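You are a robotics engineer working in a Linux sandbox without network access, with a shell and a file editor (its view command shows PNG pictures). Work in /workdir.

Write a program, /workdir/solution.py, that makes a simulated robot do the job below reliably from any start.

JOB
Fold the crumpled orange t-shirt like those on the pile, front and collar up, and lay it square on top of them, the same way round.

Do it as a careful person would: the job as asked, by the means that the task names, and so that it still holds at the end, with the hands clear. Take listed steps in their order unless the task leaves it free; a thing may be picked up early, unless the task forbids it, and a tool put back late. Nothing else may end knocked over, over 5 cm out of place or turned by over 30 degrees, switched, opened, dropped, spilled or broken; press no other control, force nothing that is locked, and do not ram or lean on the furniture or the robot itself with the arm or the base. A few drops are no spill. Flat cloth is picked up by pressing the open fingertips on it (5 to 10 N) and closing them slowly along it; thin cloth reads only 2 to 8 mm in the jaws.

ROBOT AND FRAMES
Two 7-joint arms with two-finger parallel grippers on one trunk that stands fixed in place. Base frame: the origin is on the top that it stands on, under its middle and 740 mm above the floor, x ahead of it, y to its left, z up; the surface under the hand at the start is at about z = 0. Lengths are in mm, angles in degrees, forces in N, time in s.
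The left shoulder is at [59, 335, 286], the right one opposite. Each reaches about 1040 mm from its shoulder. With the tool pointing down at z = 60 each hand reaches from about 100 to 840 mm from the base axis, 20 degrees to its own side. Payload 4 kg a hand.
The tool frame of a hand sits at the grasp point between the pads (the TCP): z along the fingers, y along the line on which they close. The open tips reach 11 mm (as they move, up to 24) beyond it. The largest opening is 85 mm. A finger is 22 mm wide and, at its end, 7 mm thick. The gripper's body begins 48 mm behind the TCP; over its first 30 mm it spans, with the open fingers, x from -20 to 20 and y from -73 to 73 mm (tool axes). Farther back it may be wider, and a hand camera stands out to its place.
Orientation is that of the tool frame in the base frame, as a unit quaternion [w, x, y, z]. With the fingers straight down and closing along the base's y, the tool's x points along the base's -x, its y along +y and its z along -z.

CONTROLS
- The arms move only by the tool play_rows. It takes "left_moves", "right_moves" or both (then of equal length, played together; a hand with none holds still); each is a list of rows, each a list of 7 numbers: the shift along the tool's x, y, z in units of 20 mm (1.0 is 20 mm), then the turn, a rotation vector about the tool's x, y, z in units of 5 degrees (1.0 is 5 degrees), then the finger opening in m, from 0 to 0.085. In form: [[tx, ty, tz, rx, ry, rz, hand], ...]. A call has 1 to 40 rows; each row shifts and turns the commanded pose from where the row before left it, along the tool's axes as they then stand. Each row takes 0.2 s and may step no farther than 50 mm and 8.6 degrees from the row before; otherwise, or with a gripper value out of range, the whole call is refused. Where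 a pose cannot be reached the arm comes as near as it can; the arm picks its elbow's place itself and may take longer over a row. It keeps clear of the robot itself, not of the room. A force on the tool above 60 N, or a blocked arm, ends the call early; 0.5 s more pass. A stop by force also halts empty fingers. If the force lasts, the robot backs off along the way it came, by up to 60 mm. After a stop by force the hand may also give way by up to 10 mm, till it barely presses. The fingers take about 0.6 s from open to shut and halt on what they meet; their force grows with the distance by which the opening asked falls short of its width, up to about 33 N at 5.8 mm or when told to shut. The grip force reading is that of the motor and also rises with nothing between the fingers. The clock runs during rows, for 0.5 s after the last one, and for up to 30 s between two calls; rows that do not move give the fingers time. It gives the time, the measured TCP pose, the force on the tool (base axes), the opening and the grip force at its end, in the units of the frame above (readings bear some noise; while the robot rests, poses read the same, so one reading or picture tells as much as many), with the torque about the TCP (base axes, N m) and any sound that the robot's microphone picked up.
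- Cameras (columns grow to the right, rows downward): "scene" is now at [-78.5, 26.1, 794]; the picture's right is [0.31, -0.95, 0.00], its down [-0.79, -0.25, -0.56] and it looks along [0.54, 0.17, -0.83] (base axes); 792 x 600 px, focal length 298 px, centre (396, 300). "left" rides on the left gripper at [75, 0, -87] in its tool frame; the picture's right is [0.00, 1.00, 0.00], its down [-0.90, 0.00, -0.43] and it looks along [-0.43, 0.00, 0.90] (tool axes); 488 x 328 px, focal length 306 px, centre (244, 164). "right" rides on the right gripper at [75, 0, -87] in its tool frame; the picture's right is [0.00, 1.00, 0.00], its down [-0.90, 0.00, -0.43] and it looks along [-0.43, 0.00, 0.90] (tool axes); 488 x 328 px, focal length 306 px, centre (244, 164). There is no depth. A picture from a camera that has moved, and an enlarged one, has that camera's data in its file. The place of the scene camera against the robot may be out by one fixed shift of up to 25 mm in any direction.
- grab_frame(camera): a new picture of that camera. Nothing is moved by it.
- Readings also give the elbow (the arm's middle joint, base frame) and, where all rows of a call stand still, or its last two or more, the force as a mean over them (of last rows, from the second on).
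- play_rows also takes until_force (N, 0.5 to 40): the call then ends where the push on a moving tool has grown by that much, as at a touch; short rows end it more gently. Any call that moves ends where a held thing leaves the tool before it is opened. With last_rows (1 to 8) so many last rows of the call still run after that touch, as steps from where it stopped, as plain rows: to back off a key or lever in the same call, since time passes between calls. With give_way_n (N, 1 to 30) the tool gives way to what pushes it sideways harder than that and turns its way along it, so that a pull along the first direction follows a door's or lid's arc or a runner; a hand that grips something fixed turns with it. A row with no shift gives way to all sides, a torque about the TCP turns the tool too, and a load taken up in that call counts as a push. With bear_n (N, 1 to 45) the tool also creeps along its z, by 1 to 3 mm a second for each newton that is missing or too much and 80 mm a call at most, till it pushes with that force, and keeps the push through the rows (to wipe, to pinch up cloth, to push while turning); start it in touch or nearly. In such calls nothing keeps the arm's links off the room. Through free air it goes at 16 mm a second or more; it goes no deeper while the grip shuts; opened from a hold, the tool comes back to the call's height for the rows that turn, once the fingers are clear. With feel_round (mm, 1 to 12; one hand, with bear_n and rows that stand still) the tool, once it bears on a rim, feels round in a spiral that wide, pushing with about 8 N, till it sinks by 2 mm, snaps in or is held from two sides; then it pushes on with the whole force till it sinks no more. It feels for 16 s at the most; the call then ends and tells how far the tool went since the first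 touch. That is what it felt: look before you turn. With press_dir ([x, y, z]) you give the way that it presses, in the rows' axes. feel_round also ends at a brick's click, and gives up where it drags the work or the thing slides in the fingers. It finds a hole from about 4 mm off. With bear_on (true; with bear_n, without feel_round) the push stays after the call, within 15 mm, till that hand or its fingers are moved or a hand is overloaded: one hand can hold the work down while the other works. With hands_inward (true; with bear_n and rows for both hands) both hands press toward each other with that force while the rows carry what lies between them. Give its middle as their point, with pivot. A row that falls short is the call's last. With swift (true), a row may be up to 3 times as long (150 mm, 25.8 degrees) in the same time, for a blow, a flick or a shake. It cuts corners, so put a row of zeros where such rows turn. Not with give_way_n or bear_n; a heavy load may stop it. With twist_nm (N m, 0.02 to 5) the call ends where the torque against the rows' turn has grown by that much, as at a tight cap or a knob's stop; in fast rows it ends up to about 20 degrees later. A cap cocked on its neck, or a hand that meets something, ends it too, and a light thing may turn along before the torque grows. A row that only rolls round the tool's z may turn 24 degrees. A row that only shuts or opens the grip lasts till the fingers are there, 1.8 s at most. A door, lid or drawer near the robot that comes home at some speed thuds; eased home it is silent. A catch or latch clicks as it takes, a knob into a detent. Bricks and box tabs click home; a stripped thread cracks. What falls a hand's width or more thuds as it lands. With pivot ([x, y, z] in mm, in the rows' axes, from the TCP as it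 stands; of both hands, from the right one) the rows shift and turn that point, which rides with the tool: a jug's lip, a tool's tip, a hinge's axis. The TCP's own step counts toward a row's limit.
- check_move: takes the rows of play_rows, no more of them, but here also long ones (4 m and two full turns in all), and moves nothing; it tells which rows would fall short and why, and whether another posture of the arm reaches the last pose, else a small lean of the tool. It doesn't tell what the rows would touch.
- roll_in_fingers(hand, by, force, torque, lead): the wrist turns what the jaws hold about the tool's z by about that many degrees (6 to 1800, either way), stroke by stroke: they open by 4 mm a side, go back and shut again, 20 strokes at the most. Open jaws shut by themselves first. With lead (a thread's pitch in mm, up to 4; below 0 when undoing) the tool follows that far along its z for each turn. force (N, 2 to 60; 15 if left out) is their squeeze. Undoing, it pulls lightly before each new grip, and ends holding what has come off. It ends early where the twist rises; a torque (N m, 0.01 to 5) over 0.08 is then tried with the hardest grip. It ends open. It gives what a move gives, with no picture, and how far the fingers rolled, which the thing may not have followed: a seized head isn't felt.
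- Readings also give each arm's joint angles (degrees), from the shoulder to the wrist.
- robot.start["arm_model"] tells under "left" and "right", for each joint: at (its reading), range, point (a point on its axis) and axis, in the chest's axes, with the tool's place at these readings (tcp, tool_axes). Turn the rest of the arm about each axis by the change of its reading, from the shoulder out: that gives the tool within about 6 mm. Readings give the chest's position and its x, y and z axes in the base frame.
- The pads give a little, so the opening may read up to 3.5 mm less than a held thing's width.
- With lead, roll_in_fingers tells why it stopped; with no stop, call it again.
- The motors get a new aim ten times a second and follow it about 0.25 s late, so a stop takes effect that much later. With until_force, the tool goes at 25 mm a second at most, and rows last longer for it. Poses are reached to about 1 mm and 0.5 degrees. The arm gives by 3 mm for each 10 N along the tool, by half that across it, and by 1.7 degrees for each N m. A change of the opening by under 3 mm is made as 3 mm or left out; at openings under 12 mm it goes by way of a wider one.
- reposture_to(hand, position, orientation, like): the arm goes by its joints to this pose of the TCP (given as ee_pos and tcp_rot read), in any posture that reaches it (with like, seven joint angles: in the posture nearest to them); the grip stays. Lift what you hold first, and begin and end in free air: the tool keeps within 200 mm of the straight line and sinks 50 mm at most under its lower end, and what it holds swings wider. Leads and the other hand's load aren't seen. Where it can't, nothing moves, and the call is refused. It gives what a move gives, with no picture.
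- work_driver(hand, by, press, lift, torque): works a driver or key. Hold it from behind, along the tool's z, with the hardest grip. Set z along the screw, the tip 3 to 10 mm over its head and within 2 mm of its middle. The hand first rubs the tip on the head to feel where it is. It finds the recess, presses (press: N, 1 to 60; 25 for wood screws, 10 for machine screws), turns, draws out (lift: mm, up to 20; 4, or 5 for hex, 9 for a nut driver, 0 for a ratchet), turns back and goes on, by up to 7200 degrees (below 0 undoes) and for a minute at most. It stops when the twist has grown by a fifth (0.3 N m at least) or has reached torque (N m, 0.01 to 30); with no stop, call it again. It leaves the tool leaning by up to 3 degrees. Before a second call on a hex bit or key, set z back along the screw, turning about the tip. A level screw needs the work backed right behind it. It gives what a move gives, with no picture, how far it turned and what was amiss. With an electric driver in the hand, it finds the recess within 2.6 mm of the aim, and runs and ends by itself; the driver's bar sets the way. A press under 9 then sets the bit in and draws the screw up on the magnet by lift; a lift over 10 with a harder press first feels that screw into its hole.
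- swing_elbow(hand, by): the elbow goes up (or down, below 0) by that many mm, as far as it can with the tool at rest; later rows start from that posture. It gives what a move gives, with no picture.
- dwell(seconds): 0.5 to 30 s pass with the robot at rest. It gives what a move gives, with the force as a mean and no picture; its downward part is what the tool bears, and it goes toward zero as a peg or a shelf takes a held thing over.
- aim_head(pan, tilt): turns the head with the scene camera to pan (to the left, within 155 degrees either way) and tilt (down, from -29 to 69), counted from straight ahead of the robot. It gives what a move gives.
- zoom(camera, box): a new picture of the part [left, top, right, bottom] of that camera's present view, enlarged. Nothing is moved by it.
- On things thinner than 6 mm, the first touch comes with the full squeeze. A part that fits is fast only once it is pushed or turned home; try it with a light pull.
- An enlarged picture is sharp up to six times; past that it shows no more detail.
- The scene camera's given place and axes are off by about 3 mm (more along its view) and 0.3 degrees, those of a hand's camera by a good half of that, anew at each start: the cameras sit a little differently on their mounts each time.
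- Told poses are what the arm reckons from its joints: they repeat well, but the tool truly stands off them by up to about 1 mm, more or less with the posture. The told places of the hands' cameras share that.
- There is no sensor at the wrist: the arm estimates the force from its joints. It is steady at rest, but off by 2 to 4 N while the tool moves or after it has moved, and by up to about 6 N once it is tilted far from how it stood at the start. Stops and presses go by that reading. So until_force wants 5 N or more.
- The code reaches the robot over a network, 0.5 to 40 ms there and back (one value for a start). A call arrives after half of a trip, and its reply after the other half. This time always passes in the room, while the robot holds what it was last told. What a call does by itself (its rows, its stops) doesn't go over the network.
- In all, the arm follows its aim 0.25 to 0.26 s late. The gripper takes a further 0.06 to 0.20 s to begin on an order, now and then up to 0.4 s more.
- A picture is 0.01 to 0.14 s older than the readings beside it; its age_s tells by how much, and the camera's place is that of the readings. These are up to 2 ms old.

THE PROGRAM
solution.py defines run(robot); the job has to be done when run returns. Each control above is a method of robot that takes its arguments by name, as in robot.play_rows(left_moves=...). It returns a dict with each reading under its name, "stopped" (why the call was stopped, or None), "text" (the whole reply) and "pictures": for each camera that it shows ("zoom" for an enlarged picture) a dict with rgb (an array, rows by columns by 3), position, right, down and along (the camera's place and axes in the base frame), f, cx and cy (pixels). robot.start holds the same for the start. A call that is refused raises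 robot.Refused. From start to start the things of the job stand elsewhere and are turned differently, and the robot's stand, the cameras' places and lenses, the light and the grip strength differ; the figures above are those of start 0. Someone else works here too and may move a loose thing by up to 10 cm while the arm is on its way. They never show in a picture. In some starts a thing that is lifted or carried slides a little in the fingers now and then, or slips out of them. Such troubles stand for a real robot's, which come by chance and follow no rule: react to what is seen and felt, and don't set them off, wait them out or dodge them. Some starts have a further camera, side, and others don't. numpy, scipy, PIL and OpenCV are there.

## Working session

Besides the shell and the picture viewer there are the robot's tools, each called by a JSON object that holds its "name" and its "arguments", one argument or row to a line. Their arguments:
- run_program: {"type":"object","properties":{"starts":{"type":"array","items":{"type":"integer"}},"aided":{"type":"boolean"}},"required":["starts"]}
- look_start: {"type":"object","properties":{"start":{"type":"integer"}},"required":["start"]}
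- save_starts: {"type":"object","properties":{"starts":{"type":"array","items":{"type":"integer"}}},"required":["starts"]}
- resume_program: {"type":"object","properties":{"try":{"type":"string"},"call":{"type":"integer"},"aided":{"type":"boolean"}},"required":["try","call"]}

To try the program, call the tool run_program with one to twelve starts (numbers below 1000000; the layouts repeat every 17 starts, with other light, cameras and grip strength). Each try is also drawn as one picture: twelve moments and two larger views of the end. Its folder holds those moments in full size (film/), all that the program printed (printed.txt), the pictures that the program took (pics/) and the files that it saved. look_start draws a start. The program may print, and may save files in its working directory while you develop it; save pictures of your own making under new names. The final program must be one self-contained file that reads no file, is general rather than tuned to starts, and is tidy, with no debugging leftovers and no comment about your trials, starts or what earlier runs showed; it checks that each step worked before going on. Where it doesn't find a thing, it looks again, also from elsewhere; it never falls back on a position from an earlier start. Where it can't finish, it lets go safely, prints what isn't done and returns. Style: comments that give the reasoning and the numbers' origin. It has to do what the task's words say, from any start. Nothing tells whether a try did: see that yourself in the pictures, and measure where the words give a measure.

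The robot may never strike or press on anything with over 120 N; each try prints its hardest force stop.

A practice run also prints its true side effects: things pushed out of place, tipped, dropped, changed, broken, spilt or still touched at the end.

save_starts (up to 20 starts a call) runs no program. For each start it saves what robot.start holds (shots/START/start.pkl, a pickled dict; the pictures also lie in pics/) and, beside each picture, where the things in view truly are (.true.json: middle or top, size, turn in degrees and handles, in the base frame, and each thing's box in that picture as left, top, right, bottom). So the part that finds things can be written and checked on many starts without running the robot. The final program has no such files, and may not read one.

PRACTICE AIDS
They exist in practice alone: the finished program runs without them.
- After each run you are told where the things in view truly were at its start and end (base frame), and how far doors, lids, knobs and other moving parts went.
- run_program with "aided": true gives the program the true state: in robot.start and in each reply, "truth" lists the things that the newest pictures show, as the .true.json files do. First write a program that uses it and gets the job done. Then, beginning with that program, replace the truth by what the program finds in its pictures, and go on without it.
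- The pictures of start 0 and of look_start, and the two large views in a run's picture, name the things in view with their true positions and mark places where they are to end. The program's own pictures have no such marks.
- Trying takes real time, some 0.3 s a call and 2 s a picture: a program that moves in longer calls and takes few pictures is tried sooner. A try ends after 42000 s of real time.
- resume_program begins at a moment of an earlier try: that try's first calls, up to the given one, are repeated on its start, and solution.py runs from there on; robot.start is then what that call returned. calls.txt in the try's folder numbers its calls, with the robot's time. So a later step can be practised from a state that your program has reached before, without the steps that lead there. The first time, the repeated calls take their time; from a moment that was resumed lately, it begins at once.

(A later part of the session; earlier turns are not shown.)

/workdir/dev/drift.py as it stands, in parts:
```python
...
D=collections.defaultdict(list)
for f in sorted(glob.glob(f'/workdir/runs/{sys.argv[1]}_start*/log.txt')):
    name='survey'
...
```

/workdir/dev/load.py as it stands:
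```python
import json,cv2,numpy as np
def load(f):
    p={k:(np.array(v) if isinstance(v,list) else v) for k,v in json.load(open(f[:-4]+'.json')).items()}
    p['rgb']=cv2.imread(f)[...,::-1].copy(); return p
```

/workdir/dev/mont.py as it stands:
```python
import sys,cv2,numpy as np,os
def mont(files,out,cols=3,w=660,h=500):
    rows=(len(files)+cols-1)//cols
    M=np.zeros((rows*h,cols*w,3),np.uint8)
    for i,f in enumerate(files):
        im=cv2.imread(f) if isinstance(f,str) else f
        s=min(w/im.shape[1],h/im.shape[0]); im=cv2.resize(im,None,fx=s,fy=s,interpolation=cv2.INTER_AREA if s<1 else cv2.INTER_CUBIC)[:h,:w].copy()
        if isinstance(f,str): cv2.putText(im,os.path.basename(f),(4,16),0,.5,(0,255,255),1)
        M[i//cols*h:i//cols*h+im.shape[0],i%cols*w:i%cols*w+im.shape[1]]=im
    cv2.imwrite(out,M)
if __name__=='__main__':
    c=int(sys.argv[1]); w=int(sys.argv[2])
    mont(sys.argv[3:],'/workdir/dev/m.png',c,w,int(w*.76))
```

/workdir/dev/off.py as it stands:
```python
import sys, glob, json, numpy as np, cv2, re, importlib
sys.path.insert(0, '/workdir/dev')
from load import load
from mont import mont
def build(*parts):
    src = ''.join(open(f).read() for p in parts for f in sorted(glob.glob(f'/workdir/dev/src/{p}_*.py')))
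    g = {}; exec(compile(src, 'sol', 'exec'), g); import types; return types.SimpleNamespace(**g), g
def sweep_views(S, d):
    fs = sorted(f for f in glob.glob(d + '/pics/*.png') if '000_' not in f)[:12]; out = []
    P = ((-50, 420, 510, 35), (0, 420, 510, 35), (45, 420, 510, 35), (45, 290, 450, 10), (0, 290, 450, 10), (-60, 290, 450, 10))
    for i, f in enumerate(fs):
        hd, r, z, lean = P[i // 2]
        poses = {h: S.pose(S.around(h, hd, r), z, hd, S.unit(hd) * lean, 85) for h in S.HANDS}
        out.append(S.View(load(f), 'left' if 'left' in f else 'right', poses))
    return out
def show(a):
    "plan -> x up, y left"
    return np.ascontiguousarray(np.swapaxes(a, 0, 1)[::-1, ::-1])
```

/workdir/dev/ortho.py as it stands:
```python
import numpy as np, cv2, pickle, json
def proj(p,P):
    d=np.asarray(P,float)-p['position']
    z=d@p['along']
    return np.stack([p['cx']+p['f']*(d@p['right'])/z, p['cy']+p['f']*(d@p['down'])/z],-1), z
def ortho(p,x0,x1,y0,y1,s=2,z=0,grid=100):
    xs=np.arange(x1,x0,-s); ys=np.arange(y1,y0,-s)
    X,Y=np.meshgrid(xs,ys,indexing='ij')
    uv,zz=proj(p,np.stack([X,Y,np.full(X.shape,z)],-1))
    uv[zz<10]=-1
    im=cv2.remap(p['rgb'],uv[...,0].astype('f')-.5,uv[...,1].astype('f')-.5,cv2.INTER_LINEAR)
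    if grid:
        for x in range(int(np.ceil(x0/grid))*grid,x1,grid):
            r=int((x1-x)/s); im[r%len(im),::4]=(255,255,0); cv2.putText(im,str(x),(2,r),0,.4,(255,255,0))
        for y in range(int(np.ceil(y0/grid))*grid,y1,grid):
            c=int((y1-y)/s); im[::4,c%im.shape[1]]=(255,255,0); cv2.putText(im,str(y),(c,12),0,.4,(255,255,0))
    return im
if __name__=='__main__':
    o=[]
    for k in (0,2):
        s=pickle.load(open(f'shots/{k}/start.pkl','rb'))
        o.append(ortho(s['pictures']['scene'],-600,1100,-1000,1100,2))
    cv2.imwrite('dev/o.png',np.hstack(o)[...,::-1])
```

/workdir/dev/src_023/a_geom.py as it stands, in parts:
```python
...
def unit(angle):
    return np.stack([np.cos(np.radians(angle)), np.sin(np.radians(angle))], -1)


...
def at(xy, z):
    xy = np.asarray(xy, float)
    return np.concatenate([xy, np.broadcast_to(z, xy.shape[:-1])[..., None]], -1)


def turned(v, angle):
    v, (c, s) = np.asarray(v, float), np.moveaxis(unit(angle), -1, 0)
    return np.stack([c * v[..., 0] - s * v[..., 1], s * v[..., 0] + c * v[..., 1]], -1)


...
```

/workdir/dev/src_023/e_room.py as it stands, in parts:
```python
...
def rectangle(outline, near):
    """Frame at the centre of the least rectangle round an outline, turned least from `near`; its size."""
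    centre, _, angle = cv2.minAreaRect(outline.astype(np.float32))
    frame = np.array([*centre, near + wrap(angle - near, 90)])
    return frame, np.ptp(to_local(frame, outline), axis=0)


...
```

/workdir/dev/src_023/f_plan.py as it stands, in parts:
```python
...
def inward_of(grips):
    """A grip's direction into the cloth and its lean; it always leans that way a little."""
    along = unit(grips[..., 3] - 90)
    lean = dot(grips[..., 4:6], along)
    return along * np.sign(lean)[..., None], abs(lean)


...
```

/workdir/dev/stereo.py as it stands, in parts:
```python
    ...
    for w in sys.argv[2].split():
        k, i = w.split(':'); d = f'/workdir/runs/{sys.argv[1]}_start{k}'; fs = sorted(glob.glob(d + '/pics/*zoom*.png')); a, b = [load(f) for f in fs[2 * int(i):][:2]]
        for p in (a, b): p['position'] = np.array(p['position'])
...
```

```bash
cd /workdir/dev; cat sum2.sh; ./sum2.sh 023 2>&1 | cut -c1-600
```

```text
#!/bin/bash
# one line per try: the steps done
for d in /workdir/runs/$1_start*; do echo -n "${d##*/}: "; grep -E "^-- do|too hard|Trying|Not done|capped|neat|Traceback|While|while" $d/log.txt | sed -E "s/^-- do \['([a-z]*)'\] t=([0-9]*).* rating ([0-9.]*)/\1(\3)/; s/ *\(too hard\)/X/; s/Trying again: (.{0,40}).*/[\1]/; s/^ *//" | tr '\n' ' '; echo; done
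023_start0: heap(0.4) tip(1.0) spread(0.4) spread(1.1) hem(111.1) X hem(111.1) X hem(1.7) side(0.5) side(0.9) tow(3.1) half(4.7) [a hand holds no cloth] half(3.4) heap(0.4) tip(0.4) spread(0.5) spread(1.1) spread(1.4) spread(2.7) spread(0.6) spread(0.5) capped 
023_start1: heap(0.4) tip(0.7) spread(0.5) spread(1.6) hem(1.7) side(0.0) side(0.6) tow(2.8) half(2.4) [a hand holds no cloth] half(2.5) [a hand holds no cloth] heap(0.4) tip(0.5) spread(0.5) spread(0.5) spread(0.4) spread(0.5) spread(0.4) spread(0.6) hem(119.1) X hem(119.1) X hem(1.7) capped 
023_start10: heap(0.4) tip(0.5) spread(0.5) hem(13.8) X hem(13.8) X hem(1.8) spread(1.5) spread(0.5) hem(103.5) X hem(103.5) X hem(1.8) side(0.0) side(2.2) tow(2.0) half(3.8) [a hand holds no cloth] heap(0.4) hem(474.9) X hem(474.9) X hem(1.9) spread(0.4) hem(108.5) X hem(108.5) X hem(1.8) side(0.0) side(1.1) tow(2.0) capped 
023_start13: heap(0.4) tip(1.1) spread(0.4) spread(1.1) hem(2.4) side(0.0) side(0.9) tow(2.6) half(4.5) stack(6.0) neat True 
023_start15: heap(0.4) tip(0.8) spread(0.4) spread(1.2) spread(0.4) hem(479.9) X hem(479.9) X hem(454.7) X hem(479.9) X hem(454.7) X spread(0.4) hem(96.8) X hem(96.8) X hem(1.7) hem(1.8) side(0.0) side(0.9) tow(3.0) half(5.0) heap(0.4) tip(0.4) spread(0.4) [a hand holds no cloth] spread(0.4) spread(1.2) spread(1.1) capped 
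023_start16: heap(0.4) tip(0.5) spread(0.4) hem(13.3) X hem(13.3) X hem(1.9) spread(0.4) spread(2.7) hem(3.0) spread(0.4) hem(5.4) X hem(5.4) spread(1.1) spread(0.5) hem(107.8) X hem(107.8) X hem(1.7) side(0.2) side(1.3) tow(2.8) half(3.1) [a hand holds no cloth] half(3.1) [a hand holds no cloth] half(3.4) [a hand holds no cloth] heap(0.4) capped 
023_start28: heap(0.8) tip(0.3) spread(2.6) spread(5.4) hem(1.8) side(3.1) side(0.3) half(0.5) [a move ended early: stopped in row 4 (le] heap(0.1) tip(0.1) spread(2.5) spread(2.8) hem(113.3) X hem(113.3) X hem(141.3) X hem(113.3) X hem(141.3) X spread(8.9) spread(2.9) hem(1.8) side(3.0) side(0.4) half(0.7) capped 
023_start3: heap(0.4) tip(0.5) spread(0.4) hem(113.1) X hem(113.1) X hem(1.7) side(0.1) side(1.0) tow(1.8) half(3.0) heap(0.4) tip(1.4) [a hand holds no cloth] tip(0.4) spread(0.4) spread(0.4) hem(527.5) X hem(527.5) X hem(455.9) X hem(527.5) X hem(455.9) X spread(2.0) hem(119.4) X hem(119.4) X hem(1.7) hem(1.9) side(0.0) side(0.9) tow(3.7) capped 
023_start6: heap(0.4) tip(0.4) spread(0.5) spread(0.5) spread(2.6) hem(92.7) X hem(92.7) X hem(1.7) hem(2.2) side(0.0) side(1.0) tow(3.2) half(4.2) [a hand holds no cloth] half(4.0) [a hand holds no cloth] half(3.5) [a hand holds no cloth] heap(0.4) tip(0.4) spread(0.5) hem(4.4) hem(11.1) X turn(2.1) hem(3.1) capped 
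023_start7: heap(0.4) tip(1.2) spread(0.4) spread(0.5) hem(3.6) side(0.0) side(0.9) tow(1.7) half(5.2) stack(5.9) neat False heap(0.4) tip(0.5) spread(0.5) spread(0.5) hem(204.3) X hem(204.3) X hem(4.4) spread(0.4) spread(2.2) capped 
023_start8: heap(0.5) tip(0.5) spread(0.4) spread(1.2) hem(104.6) X hem(104.6) X hem(1.6) hem(2.5) side(0.0) side(0.9) tow(3.0) half(6.9) [a hand holds no cloth] half(6.1) [a hand holds no cloth] half(5.3) [a hand holds no cloth] heap(0.4) tip(0.5) spread(0.5) spread(0.5) spread(2.3) spread(0.5) capped 
023_start9: heap(0.8) tip(0.9) spread(5.6) spread(14.4) hem(70.5) X hem(70.5) X hem(3.6) hem(6.3) X turn(4.7) hem(8.3) side(3.9) side(1.4) half(1.0) heap(0.1) tip(0.1) spread(5.0) spread(12.1) [a hand holds no cloth] heap(0.1) tip(0.1) capped 
```

```bash
cd /workdir/dev; cat pinches.py; python3 pinches.py 023 'half' 2>&1 | cut -c1-250; echo; python3 pinches.py 022 'half' 2>&1 | cut -c1-250
```

```text
import sys, glob, re
for d in sorted(glob.glob(f'/workdir/runs/{sys.argv[1]}*_start*')):
    name = None; out = ''; t0 = 0
    for l in open(d + '/log.txt'):
        m = re.match(r"-- do \['(\w+)", l)
        if m:
            name = m[1]
        if not re.search(sys.argv[2], name or '-'): 
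            m = re.match(r'#\d+ \[\d+s t=([\d.]+)', l); t0 = float(m[1]) if m else t0; continue
        if l.startswith('-- do'): out += f'\n{d[14:]:12} {name:6}'
        m = re.match(r'\s+aim (\w+) \[(.*?)\]', l)
        if m: v = [float(x) for x in m[2].split()]; out += f' {m[1][0]}t({v[4]:.0f},{v[5]:.0f})c{v[3] % 360:.0f}'
        m = re.match(r'#\d+ \[\d+s t=([\d.]+) cpu[\d.]+\] ([a-z_]+)(\d+)', l)
        if m:
            if m[2] in ('pinch', 'shut'):
                H = re.findall(r'\[(-?\d+),(-?\d+),(-?\d+)\] F\[(-?\d+),(-?\d+),(-?\d+)\] o([\d.]+) g(\d+)', l)
                if m[2] == 'pinch': out += ' P' + '/'.join(h[5] for h in H)
                else: out += f' | {float(m[1]) - t0:.1f}s ' + '/'.join(f'{h[6]}g{h[7]}' for h in H)
            t0 = float(m[1])
        if l.startswith('Trying'): out += ' FAIL'
    print('\n'.join(x for x in out.split('\n') if ' P' in x))
023_start0   half   lt(-6,-1)c327 rt(-14,4)c327 P0/2 P6/6 P5/7 FAIL
023_start0   half   lt(-6,-1)c327 rt(-14,4)c327 P0/5 P8/6 P8/8
023_start1   half   lt(-6,-1)c324 rt(-14,5)c324 P2/2 P6/6 P6/5 FAIL
023_start1   half   lt(-6,-1)c323 rt(-14,5)c323 P5/0 P5/6 P7/6 FAIL
023_start10  half   lt(-5,-2)c331 rt(-14,3)c331 P6/0 P6/7 P5/7 FAIL
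023_start13  half   lt(-12,3)c330 rt(-21,8)c330 P8/7 P7/7 P7/7
023_start15  half   lt(-5,-1)c329 rt(-14,4)c329 P7/4 P6/5 P6/6
023_start16  half   lt(-6,-1)c327 rt(-14,4)c327 P4/3 P6/5 P6/6 FAIL
023_start16  half   lt(-6,-1)c327 rt(-14,4)c327 P6/3 P6/6 P9/6 FAIL
023_start16  half   lt(-6,-1)c327 rt(-14,4)c327 P4/3 P5/5 P5/8 FAIL
023_start28  half   lt(-6,6)c166 rt(-6,6)c346 P4/4 P7/4 P8/5 FAIL
023_start28  half   lt(-6,5)c167 rt(-6,5)c347 P5/4 P6/7 P8/8
023_start3   half   lt(-6,-1)c322 rt(-20,10)c322 P3/5 P6/4 P6/5
023_start6   half   lt(-6,-1)c326 rt(-14,4)c326 P5/1 P6/5 P6/7 FAIL
023_start6   half   lt(-6,-1)c327 rt(-14,4)c327 P4/2 P6/5 P6/6 FAIL
023_start6   half   lt(-6,-1)c327 rt(-14,4)c327 P4/0 P7/6 P5/7 FAIL
023_start7   half   lt(-5,-2)c331 rt(-14,3)c331 P7/2 P4/5 P6/4
023_start8   half   lt(-8,0)c149 rt(-8,0)c329 P4/5 P5/6 P6/7 FAIL
023_start8   half   lt(-5,-1)c329 rt(-14,4)c329 P4/3 P5/7 P6/7 FAIL
023_start8   half   lt(-5,-1)c329 rt(-14,4)c329 P4/3 P6/6 P5/5 FAIL
023_start9   half   lt(-6,6)c164 rt(-6,6)c344 P2/3 P6/7 P8/9

022_start0   half   lt(-6,-3)c330 rt(-9,-2)c330 P1/4 P2/3 | 5.5s 3.2g33/0.4g1 | 0.9s 3.2g33/13.3g0 | 1.1s 3.2g33/0.0g27 FAIL
022_start0   half   lt(-13,1)c330 rt(-15,2)c330 P2/3 P6/2 | 1.5s 3.6g33/0.0g26 FAIL
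022_start1   half   lt(-7,-3)c327 rt(-15,3)c327 P0/1 P2/3 | 5.5s 4.4g3/0.0g1 FAIL
022_start1   half   lt(-7,-3)c327 rt(-15,3)c327 P5/2 P5/-2 | 5.5s 4.8g6/0.0g18 FAIL
022_start1   half   lt(-7,-3)c327 rt(-15,3)c327 P4/3 P4/-1 | 5.6s 5.2g6/0.0g1 FAIL
022_start11  half   lt(-5,8)c165 rt(-5,8)c345 P3/5 P5/4 | 5.6s 3.9g13/3.1g14
022_start14  half   lt(-13,1)c328 rt(-22,7)c328 P8/7 P10/3 | 5.5s 3.6g23/3.2g5 | 1.9s 3.6g22/13.2g0 | 0.9s 3.6g23/2.0g23
022_start19  half   lt(-5,8)c166 rt(-5,8)c346 P5/3 P3/4 | 5.6s 3.6g8/2.4g7 | 1.1s 12.8g0/13.2g0 | 1.4s 2.8g33/1.6g33
022_start2   half   lt(-6,7)c168 rt(-6,7)c348 P2/4 P3/4 | 1.6s 0.0g17/3.7g21 FAIL
022_start2   half   lt(-6,7)c168 rt(-6,7)c348 P3/1 P4/0 | 5.5s 4.8g7/3.7g21 | 1.8s 13.3g0/3.7g21 | 5.6s 4.4g4/3.7g21 | 0.9s 13.3g0/3.7g21 | 0.9s 3.7g21/3.7g20
022_start21  half   lt(-7,-3)c324 rt(-15,3)c324 P2/5 P3/2 | 1.6s 3.5g24/1.9g24
022_start29  half   lt(-7,-3)c329 rt(-15,2)c329 P5/2 P4/4 | 5.5s 3.6g11/3.6g12 | 1.3s 12.4g0/3.6g13 | 5.5s 3.6g12/3.6g12 | 1.0s 12.4g0/3.6g12 | 5.5s 3.6g11/3.6g12 FAIL
022_start3   half   lt(-7,-3)c326 rt(-15,3)c326 P7/6 P8/3 | 5.5s 4.1g30/0.0g0 FAIL
022_start3   half   lt(-7,-3)c326 rt(-15,3)c326 P8/4 P6/5 | 5.5s 4.4g9/0.0g24 FAIL
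022_start3   half   lt(-7,-3)c326 rt(-15,3)c326 P6/4 P6/1 | 5.5s 4.8g9/0.0g24 FAIL
022_start5   half   lt(-7,-3)c326 rt(-9,-1)c326 P4/4 P4/3 | 5.5s 4.4g9/2.0g41 | 1.8s 12.8g0/2.0g42 | 0.9s 3.2g42/2.0g41
022_start6   half   lt(-7,-3)c329 rt(-15,2)c329 P6/2 P4/1 | 5.5s 4.8g10/0.0g0 FAIL
022_start6   half   lt(-7,-3)c329 rt(-15,2)c329 P4/2 P5/1 | 5.5s 4.4g30/0.0g1 FAIL
022_start6   half   lt(-7,-3)c329 rt(-15,2)c329 P7/1 P6/-1 | 5.5s 4.8g29/2.4g8 | 1.0s 4.8g30/12.4g0 | 5.5s 4.8g30/2.4g13
022_start9   half   lt(-5,8)c163 rt(-5,8)c343 P4/6 P3/4 | 5.5s 2.0g35/4.8g6 | 1.8s 2.0g35/13.2g0 | 1.5s 2.0g35/2.5g35
```

```bash
cd /workdir/dev; for s in 0 8; do echo "#### $s"; grep -A16 "do \['half'\]" ../runs/023_start$s/log.txt | cut -c1-270 | head -40; done; cat pick.py; cat steps.py
```

```text
#### 0
-- do ['half'] t=313.4 rating 4.7
#147 [2999s t=316.8 cpu0.2] approach11  [308,260,306] F[2,1,-1] o59.0 g0 q[22,9,20,102,-11,91,31] | [285,61,341] F[-1,1,1] o58.0 g0 q[61,18,13,79,-15,83,-18]
#148 [3002s t=320.0 cpu0.0] approach11  [329,290,120] F[1,0,-2] o40.3 g0 q[24,18,22,129,-12,41,40] | [464,208,119] F[0,0,2] o38.9 g0 q[52,68,23,26,-33,95,-74]
#149 pic left cpu0.0 own [[205, -109, 5], [129, -70, 10], [381, 181, 22], [310, 207, 14]] neck [401.0, 262.0, 2.0] open 0.56 top 41.0
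   aim left [319. 276.   2. -33.  -6.  -1.  39.] moved -4
#150 pic right cpu0.0 own [[205, -109, 5], [129, -70, 10], [381, 181, 22], [310, 207, 14]] neck [401.0, 262.0, 2.0] open 0.56 top 41.0
   aim right [448. 195.   2. -33. -14.   4.  39.] moved -1
#151 [3012s t=321.3 cpu0.0] pinch4  [332,293,25] F[-1,2,0] o40.3 g1 q[15,33,12,134,-23,21,50] | [464,210,27] F[-1,0,2] o38.9 g1 q[52,73,22,33,-34,84,-72]
#152 [3044s t=323.2 cpu0.0] pinch7  [322,277,27] F[0,4,6] o9.7 g1 q[17,32,11,135,-24,19,48] | [454,194,29] F[2,2,6] o9.4 g1 q[53,69,21,44,-33,78,-67]
#153 [3128s t=328.8 cpu0.0] pinch1  [321,276,26] F[1,3,5] o2.9 g11 q[17,32,11,135,-24,20,49] | [454,192,28] F[0,0,7] o0.0 g2 q[53,68,21,44,-33,78,-67]
Trying again: a hand holds no cloth
#154 [3142s t=329.5 cpu0.0] let_go1  [321,280,26] F[2,2,5] o2.9 g11 q[-1,33,-1,136,-28,18,60] | [454,192,28] F[0,0,7] o0.0 g1 q[53,68,21,45,-33,78,-67]
#155 [3162s t=330.7 cpu0.0] let_go1  [320,279,24] F[0,1,1] o39.6 g0 q[-1,33,-2,136,-28,18,61] | [453,193,26] F[1,1,4] o39.2 g0 q[54,69,21,44,-33,78,-67]
#156 [3178s t=332.1 cpu0.0] let_go4  [321,280,164] F[1,1,-1] o38.9 g0 q[7,10,8,127,-14,49,44] | [452,194,162] F[-1,2,0] o38.9 g0 q[52,61,21,35,-31,93,-73]
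== step after call 156 things [(array([687., 488.]), 421), (array([-207.,  118.]), 334)] ['side', 'side', 'tow']
#157 [3182s t=334.8 cpu0.0] look_at11  [429,147,420] F[0,1,0] o85.3 g0 q[6,18,-1,70,-26,102,62] | [258,31,423] F[1,0,1] o85.3 g0 q[99,20,48,66,-4,102,-127]
#158 [3184s t=337.7 cpu0.0] straighten0  [430,147,420] F[0,1,0] o85.3 g0 q[6,18,-1,70,-26,102,62] | [258,32,423] F[1,-1,0] o85.3 g0 q[69,18,0,65,11,103,-141]
--
-- do ['half'] t=339.5 rating 3.4
#163 [3190s t=343.1 cpu0.2] approach12  [322,285,120] F[0,3,-1] o38.2 g0 q[16,16,10,130,-7,39,33] | [457,202,120] F[-1,-2,1] o38.2 g0 q[45,66,-11,32,-3,89,-82]
#164 pic left cpu0.0 own [[207, -107, 6], [131, -67, 11], [380, 176, 20], [307, 202, 14]] neck [398.0, 255.0, 2.0] open 0.55 top 27.0
   aim left [308. 267.   2. -33.  -6.  -1.  39.] moved 0
#165 pic right cpu0.0 own [[207, -107, 6], [131, -67, 11], [380, 176, 20], [307, 202, 14]] neck [398.0, 255.0, 2.0] open 0.55 top 27.0
   aim right [443. 191.   2. -33. -14.   4.  39.] moved -4
#166 [3199s t=344.5 cpu0.0] pinch4  [321,284,25] F[2,2,0] o38.5 g0 q[11,33,5,135,-13,19,38] | [459,206,26] F[-2,0,5] o38.5 g1 q[44,72,-11,36,-3,79,-80]
#167 [3227s t=346.4 cpu0.0] pinch7  [312,268,27] F[2,3,8] o10.4 g0 q[13,32,3,137,-15,17,36] | [450,190,29] F[2,3,6] o13.0 g0 q[44,68,-11,45,-3,73,-80]
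#168 [3318s t=351.9 cpu0.0] pinch1  [311,267,27] F[0,0,8] o3.6 g8 q[14,32,4,137,-15,17,36] | [449,190,29] F[0,1,8] o2.9 g4 q[43,68,-11,45,-3,74,-79]
#169 [3374s t=355.5 cpu0.0] lead15  [119,-28,46] F[0,3,0] o3.2 g7 q[77,35,3,118,-15,34,-29] | [257,-117,46] F[0,1,1] o1.4 g33 q[17,35,-18,128,-11,28,-56]
#170 [3397s t=357.4 cpu0.0] release7  [100,-56,118] F[1,1,-2] o16.6 g0 q[83,28,7,110,-14,47,-34] | [238,-148,116] F[-1,-1,-1] o15.5 g0 q[11,21,-22,130,-11,40,-55]
== step after call 170 things [(array([684., 482.]), 429), (array([-199.,  117.]), 332)] ['side', 'tow', 'half']
#171 [3399s t=359.1 cpu0.0] straighten0  [101,-56,117] F[0,2,-2] o16.6 g0 q[83,28,7,110,-14,48,-34] | [238,-148,116] F[-2,1,0] o15.5 g0 q[27,19,-1,131,-21,42,-43]
#172 [3402s t=362.9 cpu0.0] look_at12  [440,178,342] F[0,1,-1] o85.3 g0 q[40,20,35,80,-18,92,-28] | [287,94,419] F[1,-1,1] o85.3 g0 q[68,24,-6,58,19,100,-100]
#173 [3403s t=365.0 cpu0.0] straighten0  [440,177,342] F[1,1,-3] o85.3 g0 q[16,18,0,79,-8,90,-39] | [287,94,419] F[1,-1,1] o85.3 g0 q[68,24,-6,58,19,100,-100]
#174 pic right cpu0.0 own [[200, -118, 4], [123, -80, 10], [173, 21, 8], [273, -21, 8]] neck [174.0, -100.0, 15.0] open 0.3 top 51.0
#175 pic left cpu0.0 own [[200, -118, 4], [123, -80, 10], [173, 21, 8], [273, -21, 8]] neck [174.0, -100.0, 15.0] open 0.3 top 51.0
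#### 8
-- do ['half'] t=342.6 rating 6.9
#156 [3078s t=347.7 cpu0.5] approach18  [350,242,227] F[0,0,0] o61.2 g0 q[14,15,16,110,-19,73,-9] | [352,132,264] F[-3,0,2] o61.2 g0 q[46,27,2,86,-28,60,25]
#157 [3081s t=351.9 cpu0.0] approach17  [324,292,120] F[2,-1,-1] o39.3 g0 q[42,22,46,129,-21,46,-131] | [452,231,121] F[-2,-1,2] o39.6 g0 q[58,71,36,22,-40,97,-77]
#158 [3083s t=354.6 cpu0.0] straighten0  [324,292,121] F[1,1,-2] o39.3 g0 q[9,18,2,127,-2,43,-154] | [452,230,121] F[-2,0,1] o39.3 g0 q[58,70,36,22,-40,97,-77]
#159 [3086s t=357.0 cpu0.0] straighten0  [324,292,121] F[1,1,-2] o39.3 g0 q[9,18,2,127,-2,43,-154] | [452,231,121] F[-1,-2,1] o39.3 g0 q[52,70,1,20,-8,95,-83]
#160 pic left cpu0.0 own [[203, -123, 16], [134, -74, 17], [316, 216, 9], [375, 181, 10]] neck [400.0, 261.0, 2.0] open 0.53 top 38.0
   aim left [311. 276.   2. 149.  -8.   0.  39.] moved -1
#161 pic right cpu0.0 own [[203, -123, 16], [134, -74, 17], [316, 216, 9], [375, 181, 10]] neck [400.0, 261.0, 2.0] open 0.53 top 38.0
   aim right [440. 215.   2. -31.  -8.   0.  39.] moved -1
#162 [3096s t=358.3 cpu0.0] pinch4  [325,293,26] F[1,1,4] o39.3 g0 q[8,34,2,132,-5,22,-150] | [453,232,26] F[-1,-2,5] o39.6 g0 q[52,74,1,29,-8,82,-82]
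#163 [3126s t=360.2 cpu0.0] pinch7  [315,276,28] F[2,3,5] o12.0 g1 q[12,33,2,134,-6,22,-154] | [444,216,28] F[2,1,6] o12.0 g0 q[52,69,1,40,-8,76,-81]
#164 [3230s t=365.7 cpu0.0] pinch1  [314,276,28] F[0,2,6] o4.4 g9 q[12,32,2,134,-6,22,-153] | [443,215,28] F[0,2,7] o0.0 g27 q[52,69,1,40,-8,76,-81]
Trying again: a hand holds no cloth
#165 [3244s t=366.5 cpu0.0] let_go1  [314,279,27] F[2,-1,5] o4.4 g9 q[-4,34,-8,135,-10,20,-142] | [443,215,28] F[0,2,7] o0.0 g27 q[52,69,1,40,-8,75,-81]
#166 [3263s t=367.7 cpu0.0] let_go1  [313,279,26] F[0,0,4] o40.0 g0 q[-4,34,-8,134,-10,20,-142] | [443,215,26] F[0,0,3] o38.7 g0 q[52,69,1,40,-8,76,-81]
#167 [3276s t=369.0 cpu0.0] let_go4  [312,278,164] F[0,0,-2] o39.6 g0 q[-2,11,-5,126,-9,51,-145] | [441,211,162] F[-2,-1,1] o38.7 g0 q[49,55,-1,47,-10,77,-79]
== step after call 167 things [(array([681., 486.]), 400), (array([-201.,  125.]), 337)] ['side', 'side', 'tow']
--
-- do ['half'] t=372.1 rating 6.1
#171 [3282s t=375.1 cpu0.1] approach11  [342,238,220] F[1,-1,2] o60.5 g0 q[-40,18,-42,115,-14,62,-26] | [352,125,253] F[0,0,0] o60.5 g0 q[18,23,-29,109,-46,29,-35]
#172 [3284s t=377.7 cpu0.0] straighten0  [342,238,220] F[1,0,0] o60.5 g0 q[-6,13,0,116,-25,67,-12] | [351,125,253] F[2,0,0] o60.5 g0 q[17,23,-30,109,-47,29,-34]
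#173 [3285s t=379.7 cpu0.0] straighten0  [342,238,220] F[1,0,0] o60.5 g0 q[-6,13,0,116,-25,67,-12] | [352,125,253] F[1,1,3] o60.5 g0 q[39,20,0,110,-62,38,-22]
#174 [3287s t=382.4 cpu0.0] approach10  [312,275,121] F[1,1,0] o40.4 g0 q[2,16,-8,131,0,39,22] | [450,215,119] F[0,-1,0] o39.3 g0 q[52,67,18,28,-29,93,-75]
#175 pic left cpu0.0 own [[205, -121, 14], [136, -72, 18], [315, 212, 9], [374, 176, 9]] neck [393.0, 253.0, 2.0] open 0.52 top 38.0
   aim left [303. 263.   2. -31.  -5.  -1.  39.] moved -6
#176 pic right cpu0.0 own [[205, -121, 14], [136, -72, 18], [315, 212, 9], [374, 176, 9]] neck [393.0, 253.0, 2.0] open 0.52 top 38.0
   aim right [438. 205.   2. -31. -14.   4.  39.] moved -6
#177 [3296s t=383.7 cpu0.0] pinch4  [317,281,25] F[1,1,4] o40.4 g0 q[4,33,-5,136,3,17,19] | [454,221,26] F[-1,0,3] o39.6 g0 q[52,74,17,31,-29,84,-73]
#178 [3330s t=385.7 cpu0.0] pinch7  [307,264,28] F[1,2,5] o12.3 g0 q[8,32,-6,137,2,16,17] | [444,204,27] F[0,1,7] o13.3 g0 q[53,69,16,42,-29,78,-69]
#179 [3359s t=387.0 cpu0.0] pinch1  [305,264,28] F[0,3,6] o3.6 g34 q[7,32,-6,137,2,16,17] | [443,204,26] F[-1,1,7] o0.0 g27 q[53,69,16,42,-29,79,-69]
Trying again: a hand holds no cloth
#180 [3376s t=387.8 cpu0.0] let_go1  [305,268,27] F[2,1,6] o3.6 g34 q[-10,34,-16,138,-3,14,30] | [443,204,26] F[0,1,7] o0.0 g26 q[53,69,16,42,-29,78,-69]
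#181 [3395s t=389.0 cpu0.0] let_go1  [304,267,25] F[3,0,5] o39.3 g1 q[-9,34,-16,138,-3,13,30] | [443,203,25] F[0,0,7] o39.6 g0 q[53,69,16,43,-29,78,-69]
#182 [3407s t=390.4 cpu0.0] let_go4  [305,264,165] F[1,2,-2] o38.7 g0 q[4,9,-9,128,-2,48,20] | [446,201,161] F[-1,0,3] o38.7 g0 q[46,63,11,34,-33,93,-70]
== step after call 182 things [(array([681., 486.]), 400), (array([-215.,  127.]), 341)] ['side', 'side', 'tow']
--
-- do ['half'] t=395.1 rating 5.3
#186 [3415s t=400.1 cpu0.1] approach16  [310,274,122] F[-1,0,-1] o38.7 g0 q[7,16,-4,131,-2,39,23] | [444,210,120] F[-2,-2,2] o39.6 g0 q[51,65,9,33,-21,90,-76]
#187 pic left cpu0.0 own [[205, -121, 14], [136, -72, 18], [315, 211, 12], [375, 177, 10]] neck [387.0, 252.0, 2.0] open 0.51 top 38.0
   aim left [300. 260.   2. -31.  -5.  -1.  39.] moved -4
"""pick.py run 'k:i k:i ...' [cols]: chosen tiles of steps.py from several tries"""
import sys, subprocess, cv2, numpy as np, os
from mont import mont
cols = int(sys.argv[3]) if len(sys.argv) > 3 else 4; ims = []
for w in sys.argv[2].split():
    k, i = w.split(':'); subprocess.run(['python3', 'steps.py', f'{sys.argv[1]}_start{k}', str(cols), i, i])
    im = cv2.imread('m.png'); W = im.shape[0]; im = im[:, :W].copy(); cv2.putText(im, 'start ' + k, (4, W - 6), 0, .5, (0, 255, 255), 1); ims.append(im)
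mont(ims, 'm.png', cols, W, W)
"""steps.py try [cols] [first last]: the shirt before each step, seen from above"""
from off import *
from ortho import ortho
import os
d = '/workdir/runs/' + sys.argv[1]; cols = int(sys.argv[2]) if len(sys.argv) > 2 else 5
lo, hi = (int(sys.argv[3]), int(sys.argv[4])) if len(sys.argv) > 4 else (0, 99)
L = open(d + '/log.txt').read().split('== step after call ')[1:]
files = sorted(f for f in glob.glob(d + '/pics/*.png') if '/000_' not in f); pic = dict(zip(map(int, re.findall(r'(?m)^#(\d+) pic', open(d + '/log.txt').read())), files))
ims = []; W = min(1950 // cols, 640); SZ = int(os.environ.get('SZ', 640))
sh = sorted(int(re.findall(r'shirt_(\d+)', f)[0]) for f in glob.glob(d + '/shirt_*.txt'))
for i, blk in enumerate(L):
    if not lo <= i <= hi: continue
    c0 = int(blk.split()[0]); nxt = int(L[i + 1].split()[0]) if i + 1 < len(L) else 1e9
    s = [k for k in sh if c0 < k <= nxt]
    if not s: continue
    o = np.loadtxt(f'{d}/shirt_{s[0]}.txt').reshape(-1, 2); m = (o.max(0) + o.min(0)) / 2
    x0, x1, y0, y1 = int(m[0] - SZ / 2), int(m[0] - SZ / 2) + SZ, int(m[1] - SZ / 2), int(m[1] - SZ / 2) + SZ
    best = None
    for n, cam in re.findall(r'#(\d+) pic (left|right)', blk):
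        if int(n) > s[0]: break
        f = [pic[int(n)]] if int(n) in pic else []
        if not f: continue
        im = ortho(load(f[0]), x0, x1, y0, y1, SZ / W, 4, 0).astype(int)
        sc = ((im[..., 2] < .45 * im[..., 0]) & (im[..., 0] > 40)).sum()
        if best is None or sc > 1.15 * best[0]: best = sc, im, n
    if best is None: continue
    im = np.clip(best[1][..., ::-1] * (200 / np.percentile(best[1], 97)), 0, 255).astype('u1').copy()
    px = lambda p: (int((y1 - p[1]) * W / SZ), int((x1 - p[0]) * W / SZ))
    for p in o[::3]: cv2.circle(im, px(p), 0, (255, 255, 0))
    t = re.search(r'own (\[\[.*?\]\]) neck (\[.*?\])', blk)
    if t:
        for k, p in enumerate(eval(t[1])): cv2.putText(im, str(k), (px(p)[0] - 4, px(p)[1] + 4), 0, .5, (255, 0, 0), 2)
        cv2.putText(im, 'N', (px(eval(t[2]))[0] - 4, px(eval(t[2]))[1] + 4), 0, .5, (255, 0, 0), 2)
    for g in re.findall(r'aim \w+ \[(.*?)\]', blk): cv2.circle(im, px([float(v) for v in g.split()]), 6, (0, 0, 255), 2)
    do = ([None] + list(re.finditer(r"-- do \['(\w+)'.*", blk)))[-1]
    cv2.putText(im, f"{i} #{best[2]} {do[1] if do else ''} {'T' if 'Trying' in blk else ''} @{m.astype(int).tolist()}", (4, 14), 0, .5, (0, 255, 255), 1)
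    ims.append(im)
mont(ims, '/workdir/dev/m.png', cols, W, W)
```

```bash
cd /workdir/dev; cat > aims.py <<'EOF'
"""aims.py run 'k:call k:call' [cols]: pictures of these calls, enlarged round the fingers"""
from off import *
ims = []; cols = int(sys.argv[3]) if len(sys.argv) > 3 else 4
for w in sys.argv[2].split():
    k, n = w.split(':'); d = f'/workdir/runs/{sys.argv[1]}_start{k}'
    files = sorted(f for f in glob.glob(d + '/pics/*.png') if '/000_' not in f); pic = dict(zip(map(int, re.findall(r'(?m)^#(\d+) pic', open(d + '/log.txt').read())), files))
    im = cv2.imread(pic[int(n)]); im = np.clip(im * (220 / np.percentile(im, 99)), 0, 255).astype('u1'); cv2.putText(im, w + ' ' + pic[int(n)][-9:-4], (4, 14), 0, .5, (0, 255, 255), 1); ims.append(im)
mont(ims, 'm.png', cols, 488, 328)
EOF
for s in 6 16 13 15; do echo -n "$s: "; grep -A9 "do \['half'\]" ../runs/023_start$s/log.txt | grep -oE "^#[0-9]+ pic [a-z]+" | tr '\n' ' '; echo; done; python3 aims.py 023 "8:160 8:161 8:175 8:176 0:149 0:150 0:164 0:165" 4; python3 pinches.py 023 'tow|stack' | cut -c1-150
```

```text
6: #174 pic left #175 pic right #186 pic left #187 pic right #198 pic left #199 pic right 
16: #257 pic left #258 pic right #269 pic left #270 pic right #281 pic left #282 pic right 
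13: #152 pic left #153 pic right 
15: #198 pic left #199 pic right 
023_start0   tow    lt(-1,6)c327 rt(-9,11)c327 P1/4 P6/8 P7/7
023_start1   tow    lt(-1,6)c323 rt(-9,12)c323 P5/3 P7/5 P6/5
023_start10  tow    lt(-4,7)c150 rt(-4,7)c330 P9/2 P8/9 P6/8
023_start10  tow    lt(-4,7)c148 rt(-4,7)c328 P5/2 P7/6 P6/6
023_start13  tow    lt(-4,7)c148 rt(-4,7)c328 P5/3 P5/6 P8/8
023_start13  stack  lt(2,10)c326 rt(-13,20)c326 P7/7 P14/12 P15/15
023_start15  tow    lt(-4,7)c148 rt(-4,7)c328 P7/3 P6/6 P6/7
023_start16  tow    lt(-1,6)c327 rt(-10,11)c327 P4/6 P6/6 P7/4

023_start3   tow    lt(-3,7)c143 rt(-3,7)c323 P3/2 P6/6 P5/5
023_start3   tow    lt(-4,7)c147 rt(-4,7)c327 P4/5 P4/7 P5/6
023_start6   tow    lt(-4,7)c146 rt(-4,7)c326 P4/2 P3/6 P8/4
023_start7   tow    lt(-4,7)c147 rt(-4,7)c327 P3/0 P5/5 P5/5
023_start7   stack  lt(-1,10)c339 rt(-10,13)c339 P1/7 P0/1 P2/3
023_start8   tow    lt(-4,7)c148 rt(-4,7)c328 P4/4 P6/7 P6/7
```

View /workdir/dev/m.png

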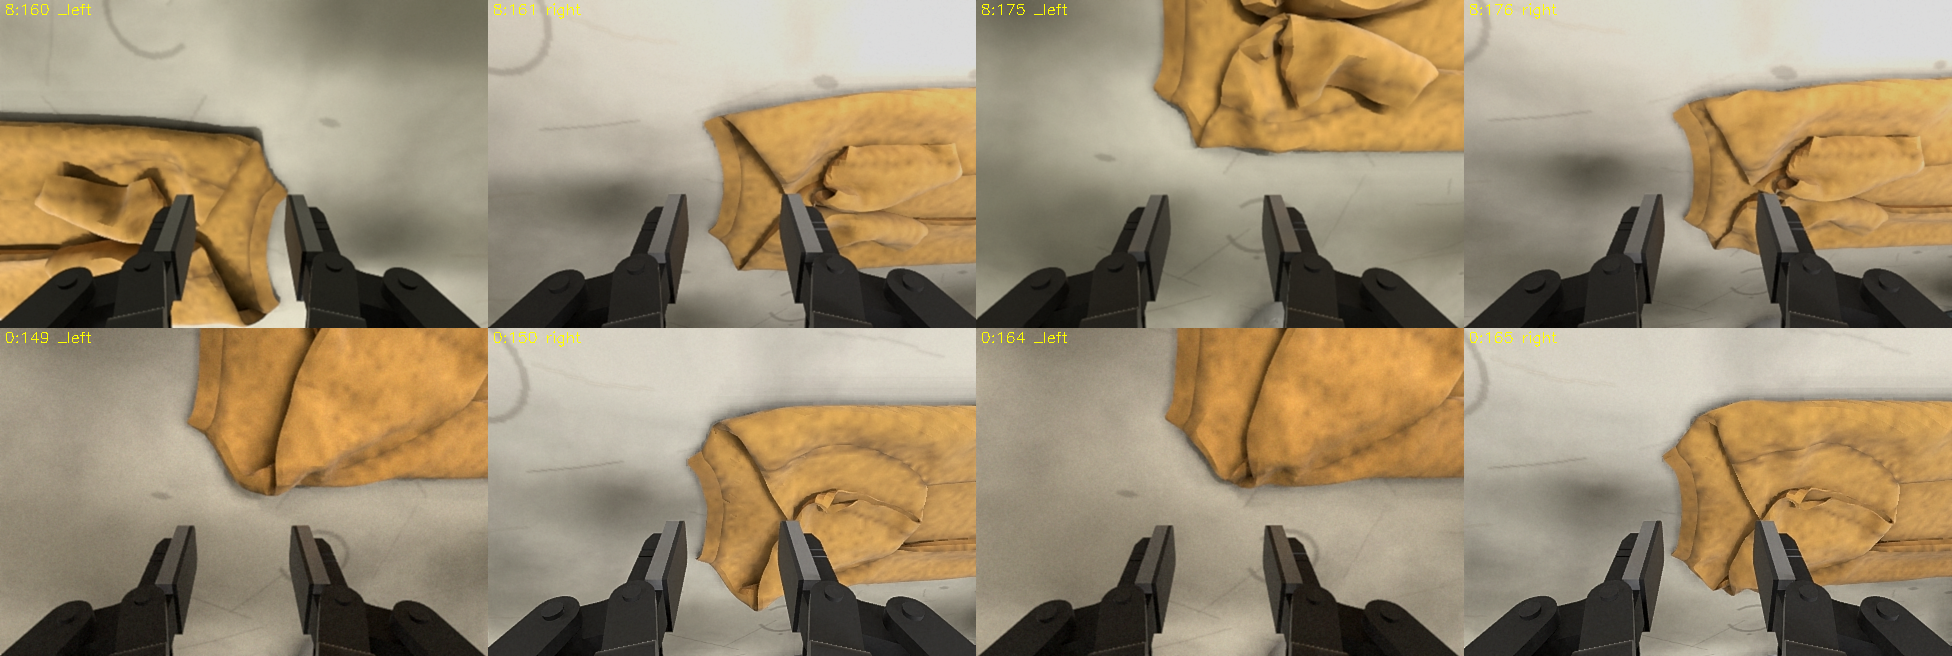

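```bash
cd /workdir/dev; cat ortho.py; cat > feet.py <<'EOF'
"""feet.py run name [starts]: where the fingers came down, on the picture taken just before"""
from off import *
S, g = build('[a-i]'); ims = []
for d in sorted(glob.glob(f'/workdir/runs/{sys.argv[1]}_start*')):
    if len(sys.argv) > 3 and d.split('start')[1] not in sys.argv[3].split(): continue
    log = open(d + '/log.txt').read()
    files = sorted(f for f in glob.glob(d + '/pics/*.png') if '/000_' not in f); pic = dict(zip(map(int, re.findall(r'(?m)^#(\d+) pic', log)), files))
    for blk in log.split("-- do ['")[1:]:
        if not blk.startswith(sys.argv[2]): continue
        blk = blk.split('== step')[0]; P = [l for l in blk.split('\n') if re.search(r'\] (pinch1|shut1) ', l)]
        for n, h, a in re.findall(r'#(\d+) pic (left|right).*\n\s+aim \w+ \[(.*?)\]', blk):
            G = np.array([float(v) for v in a.split()]); inw, lean = S.inward_of(G); side = S.unit(G[3]); p = load(pic[int(n)]); W = 240; k = 2.
            u, v = np.meshgrid((np.arange(W) - W / 2) / k, (np.arange(W) - W / 2) / k); acr = S.turned(inw, 90)
            pts = S.at(G[:2] + u[..., None] * acr + (v + 10)[..., None] * inw - 10 * inw, 5); sl = (pts - p['position']) @ np.array([p['right'], p['down'], p['along']]).T
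            uv = (np.array([p['cx'], p['cy']]) - .5 + p['f'] * sl[..., :2] / sl[..., 2:]).astype('f4'); im = cv2.remap(p['rgb'][..., ::-1].copy(), uv, None, cv2.INTER_CUBIC)
            im = np.clip(im * (230 / np.percentile(im, 99)), 0, 255).astype('u1')
            px = lambda q: (int(W / 2 + k * (q - G[:2]) @ acr), int(W / 2 + k * (q - G[:2]) @ inw))
            for a0, a1 in ((0, 7), (-G[6], -G[6] - 7)): cv2.rectangle(im, px(G[:2] + a0 * inw - 11 * acr), px(G[:2] + a1 * inw + 11 * acr), (255, 0, 0), 1)
            tip = G[4:6] @ side
            if abs(tip) > 3: cv2.circle(im, px(G[:2] - np.sign(tip) * 11 * side), 3, (0, 0, 255), -1)
            o = re.findall(r' o([\d.]+) ', P[0])[h == 'right'] if P else '?'
            cv2.putText(im, f"{d.split('start')[1]} {h[0]} tip{abs(tip):.0f} o{o}", (4, 14), 0, .5, (0, 0, 200) if o == '0.0' else (0, 110, 0), 2); ims.append(im)
mont(ims, 'm.png', 8, 240, 240)
EOF
python3 feet.py 023 half
```

```text
import numpy as np, cv2, pickle, json
def proj(p,P):
    d=np.asarray(P,float)-p['position']
    z=d@p['along']
    return np.stack([p['cx']+p['f']*(d@p['right'])/z, p['cy']+p['f']*(d@p['down'])/z],-1), z
def ortho(p,x0,x1,y0,y1,s=2,z=0,grid=100):
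    xs=np.arange(x1,x0,-s); ys=np.arange(y1,y0,-s)
    X,Y=np.meshgrid(xs,ys,indexing='ij')
    uv,zz=proj(p,np.stack([X,Y,np.full(X.shape,z)],-1))
    uv[zz<10]=-1
    im=cv2.remap(p['rgb'],uv[...,0].astype('f')-.5,uv[...,1].astype('f')-.5,cv2.INTER_LINEAR)
    if grid:
        for x in range(int(np.ceil(x0/grid))*grid,x1,grid):
            r=int((x1-x)/s); im[r%len(im),::4]=(255,255,0); cv2.putText(im,str(x),(2,r),0,.4,(255,255,0))
        for y in range(int(np.ceil(y0/grid))*grid,y1,grid):
            c=int((y1-y)/s); im[::4,c%im.shape[1]]=(255,255,0); cv2.putText(im,str(y),(c,12),0,.4,(255,255,0))
    return im
if __name__=='__main__':
    o=[]
    for k in (0,2):
        s=pickle.load(open(f'shots/{k}/start.pkl','rb'))
        o.append(ortho(s['pictures']['scene'],-600,1100,-1000,1100,2))
    cv2.imwrite('dev/o.png',np.hstack(o)[...,::-1])
```

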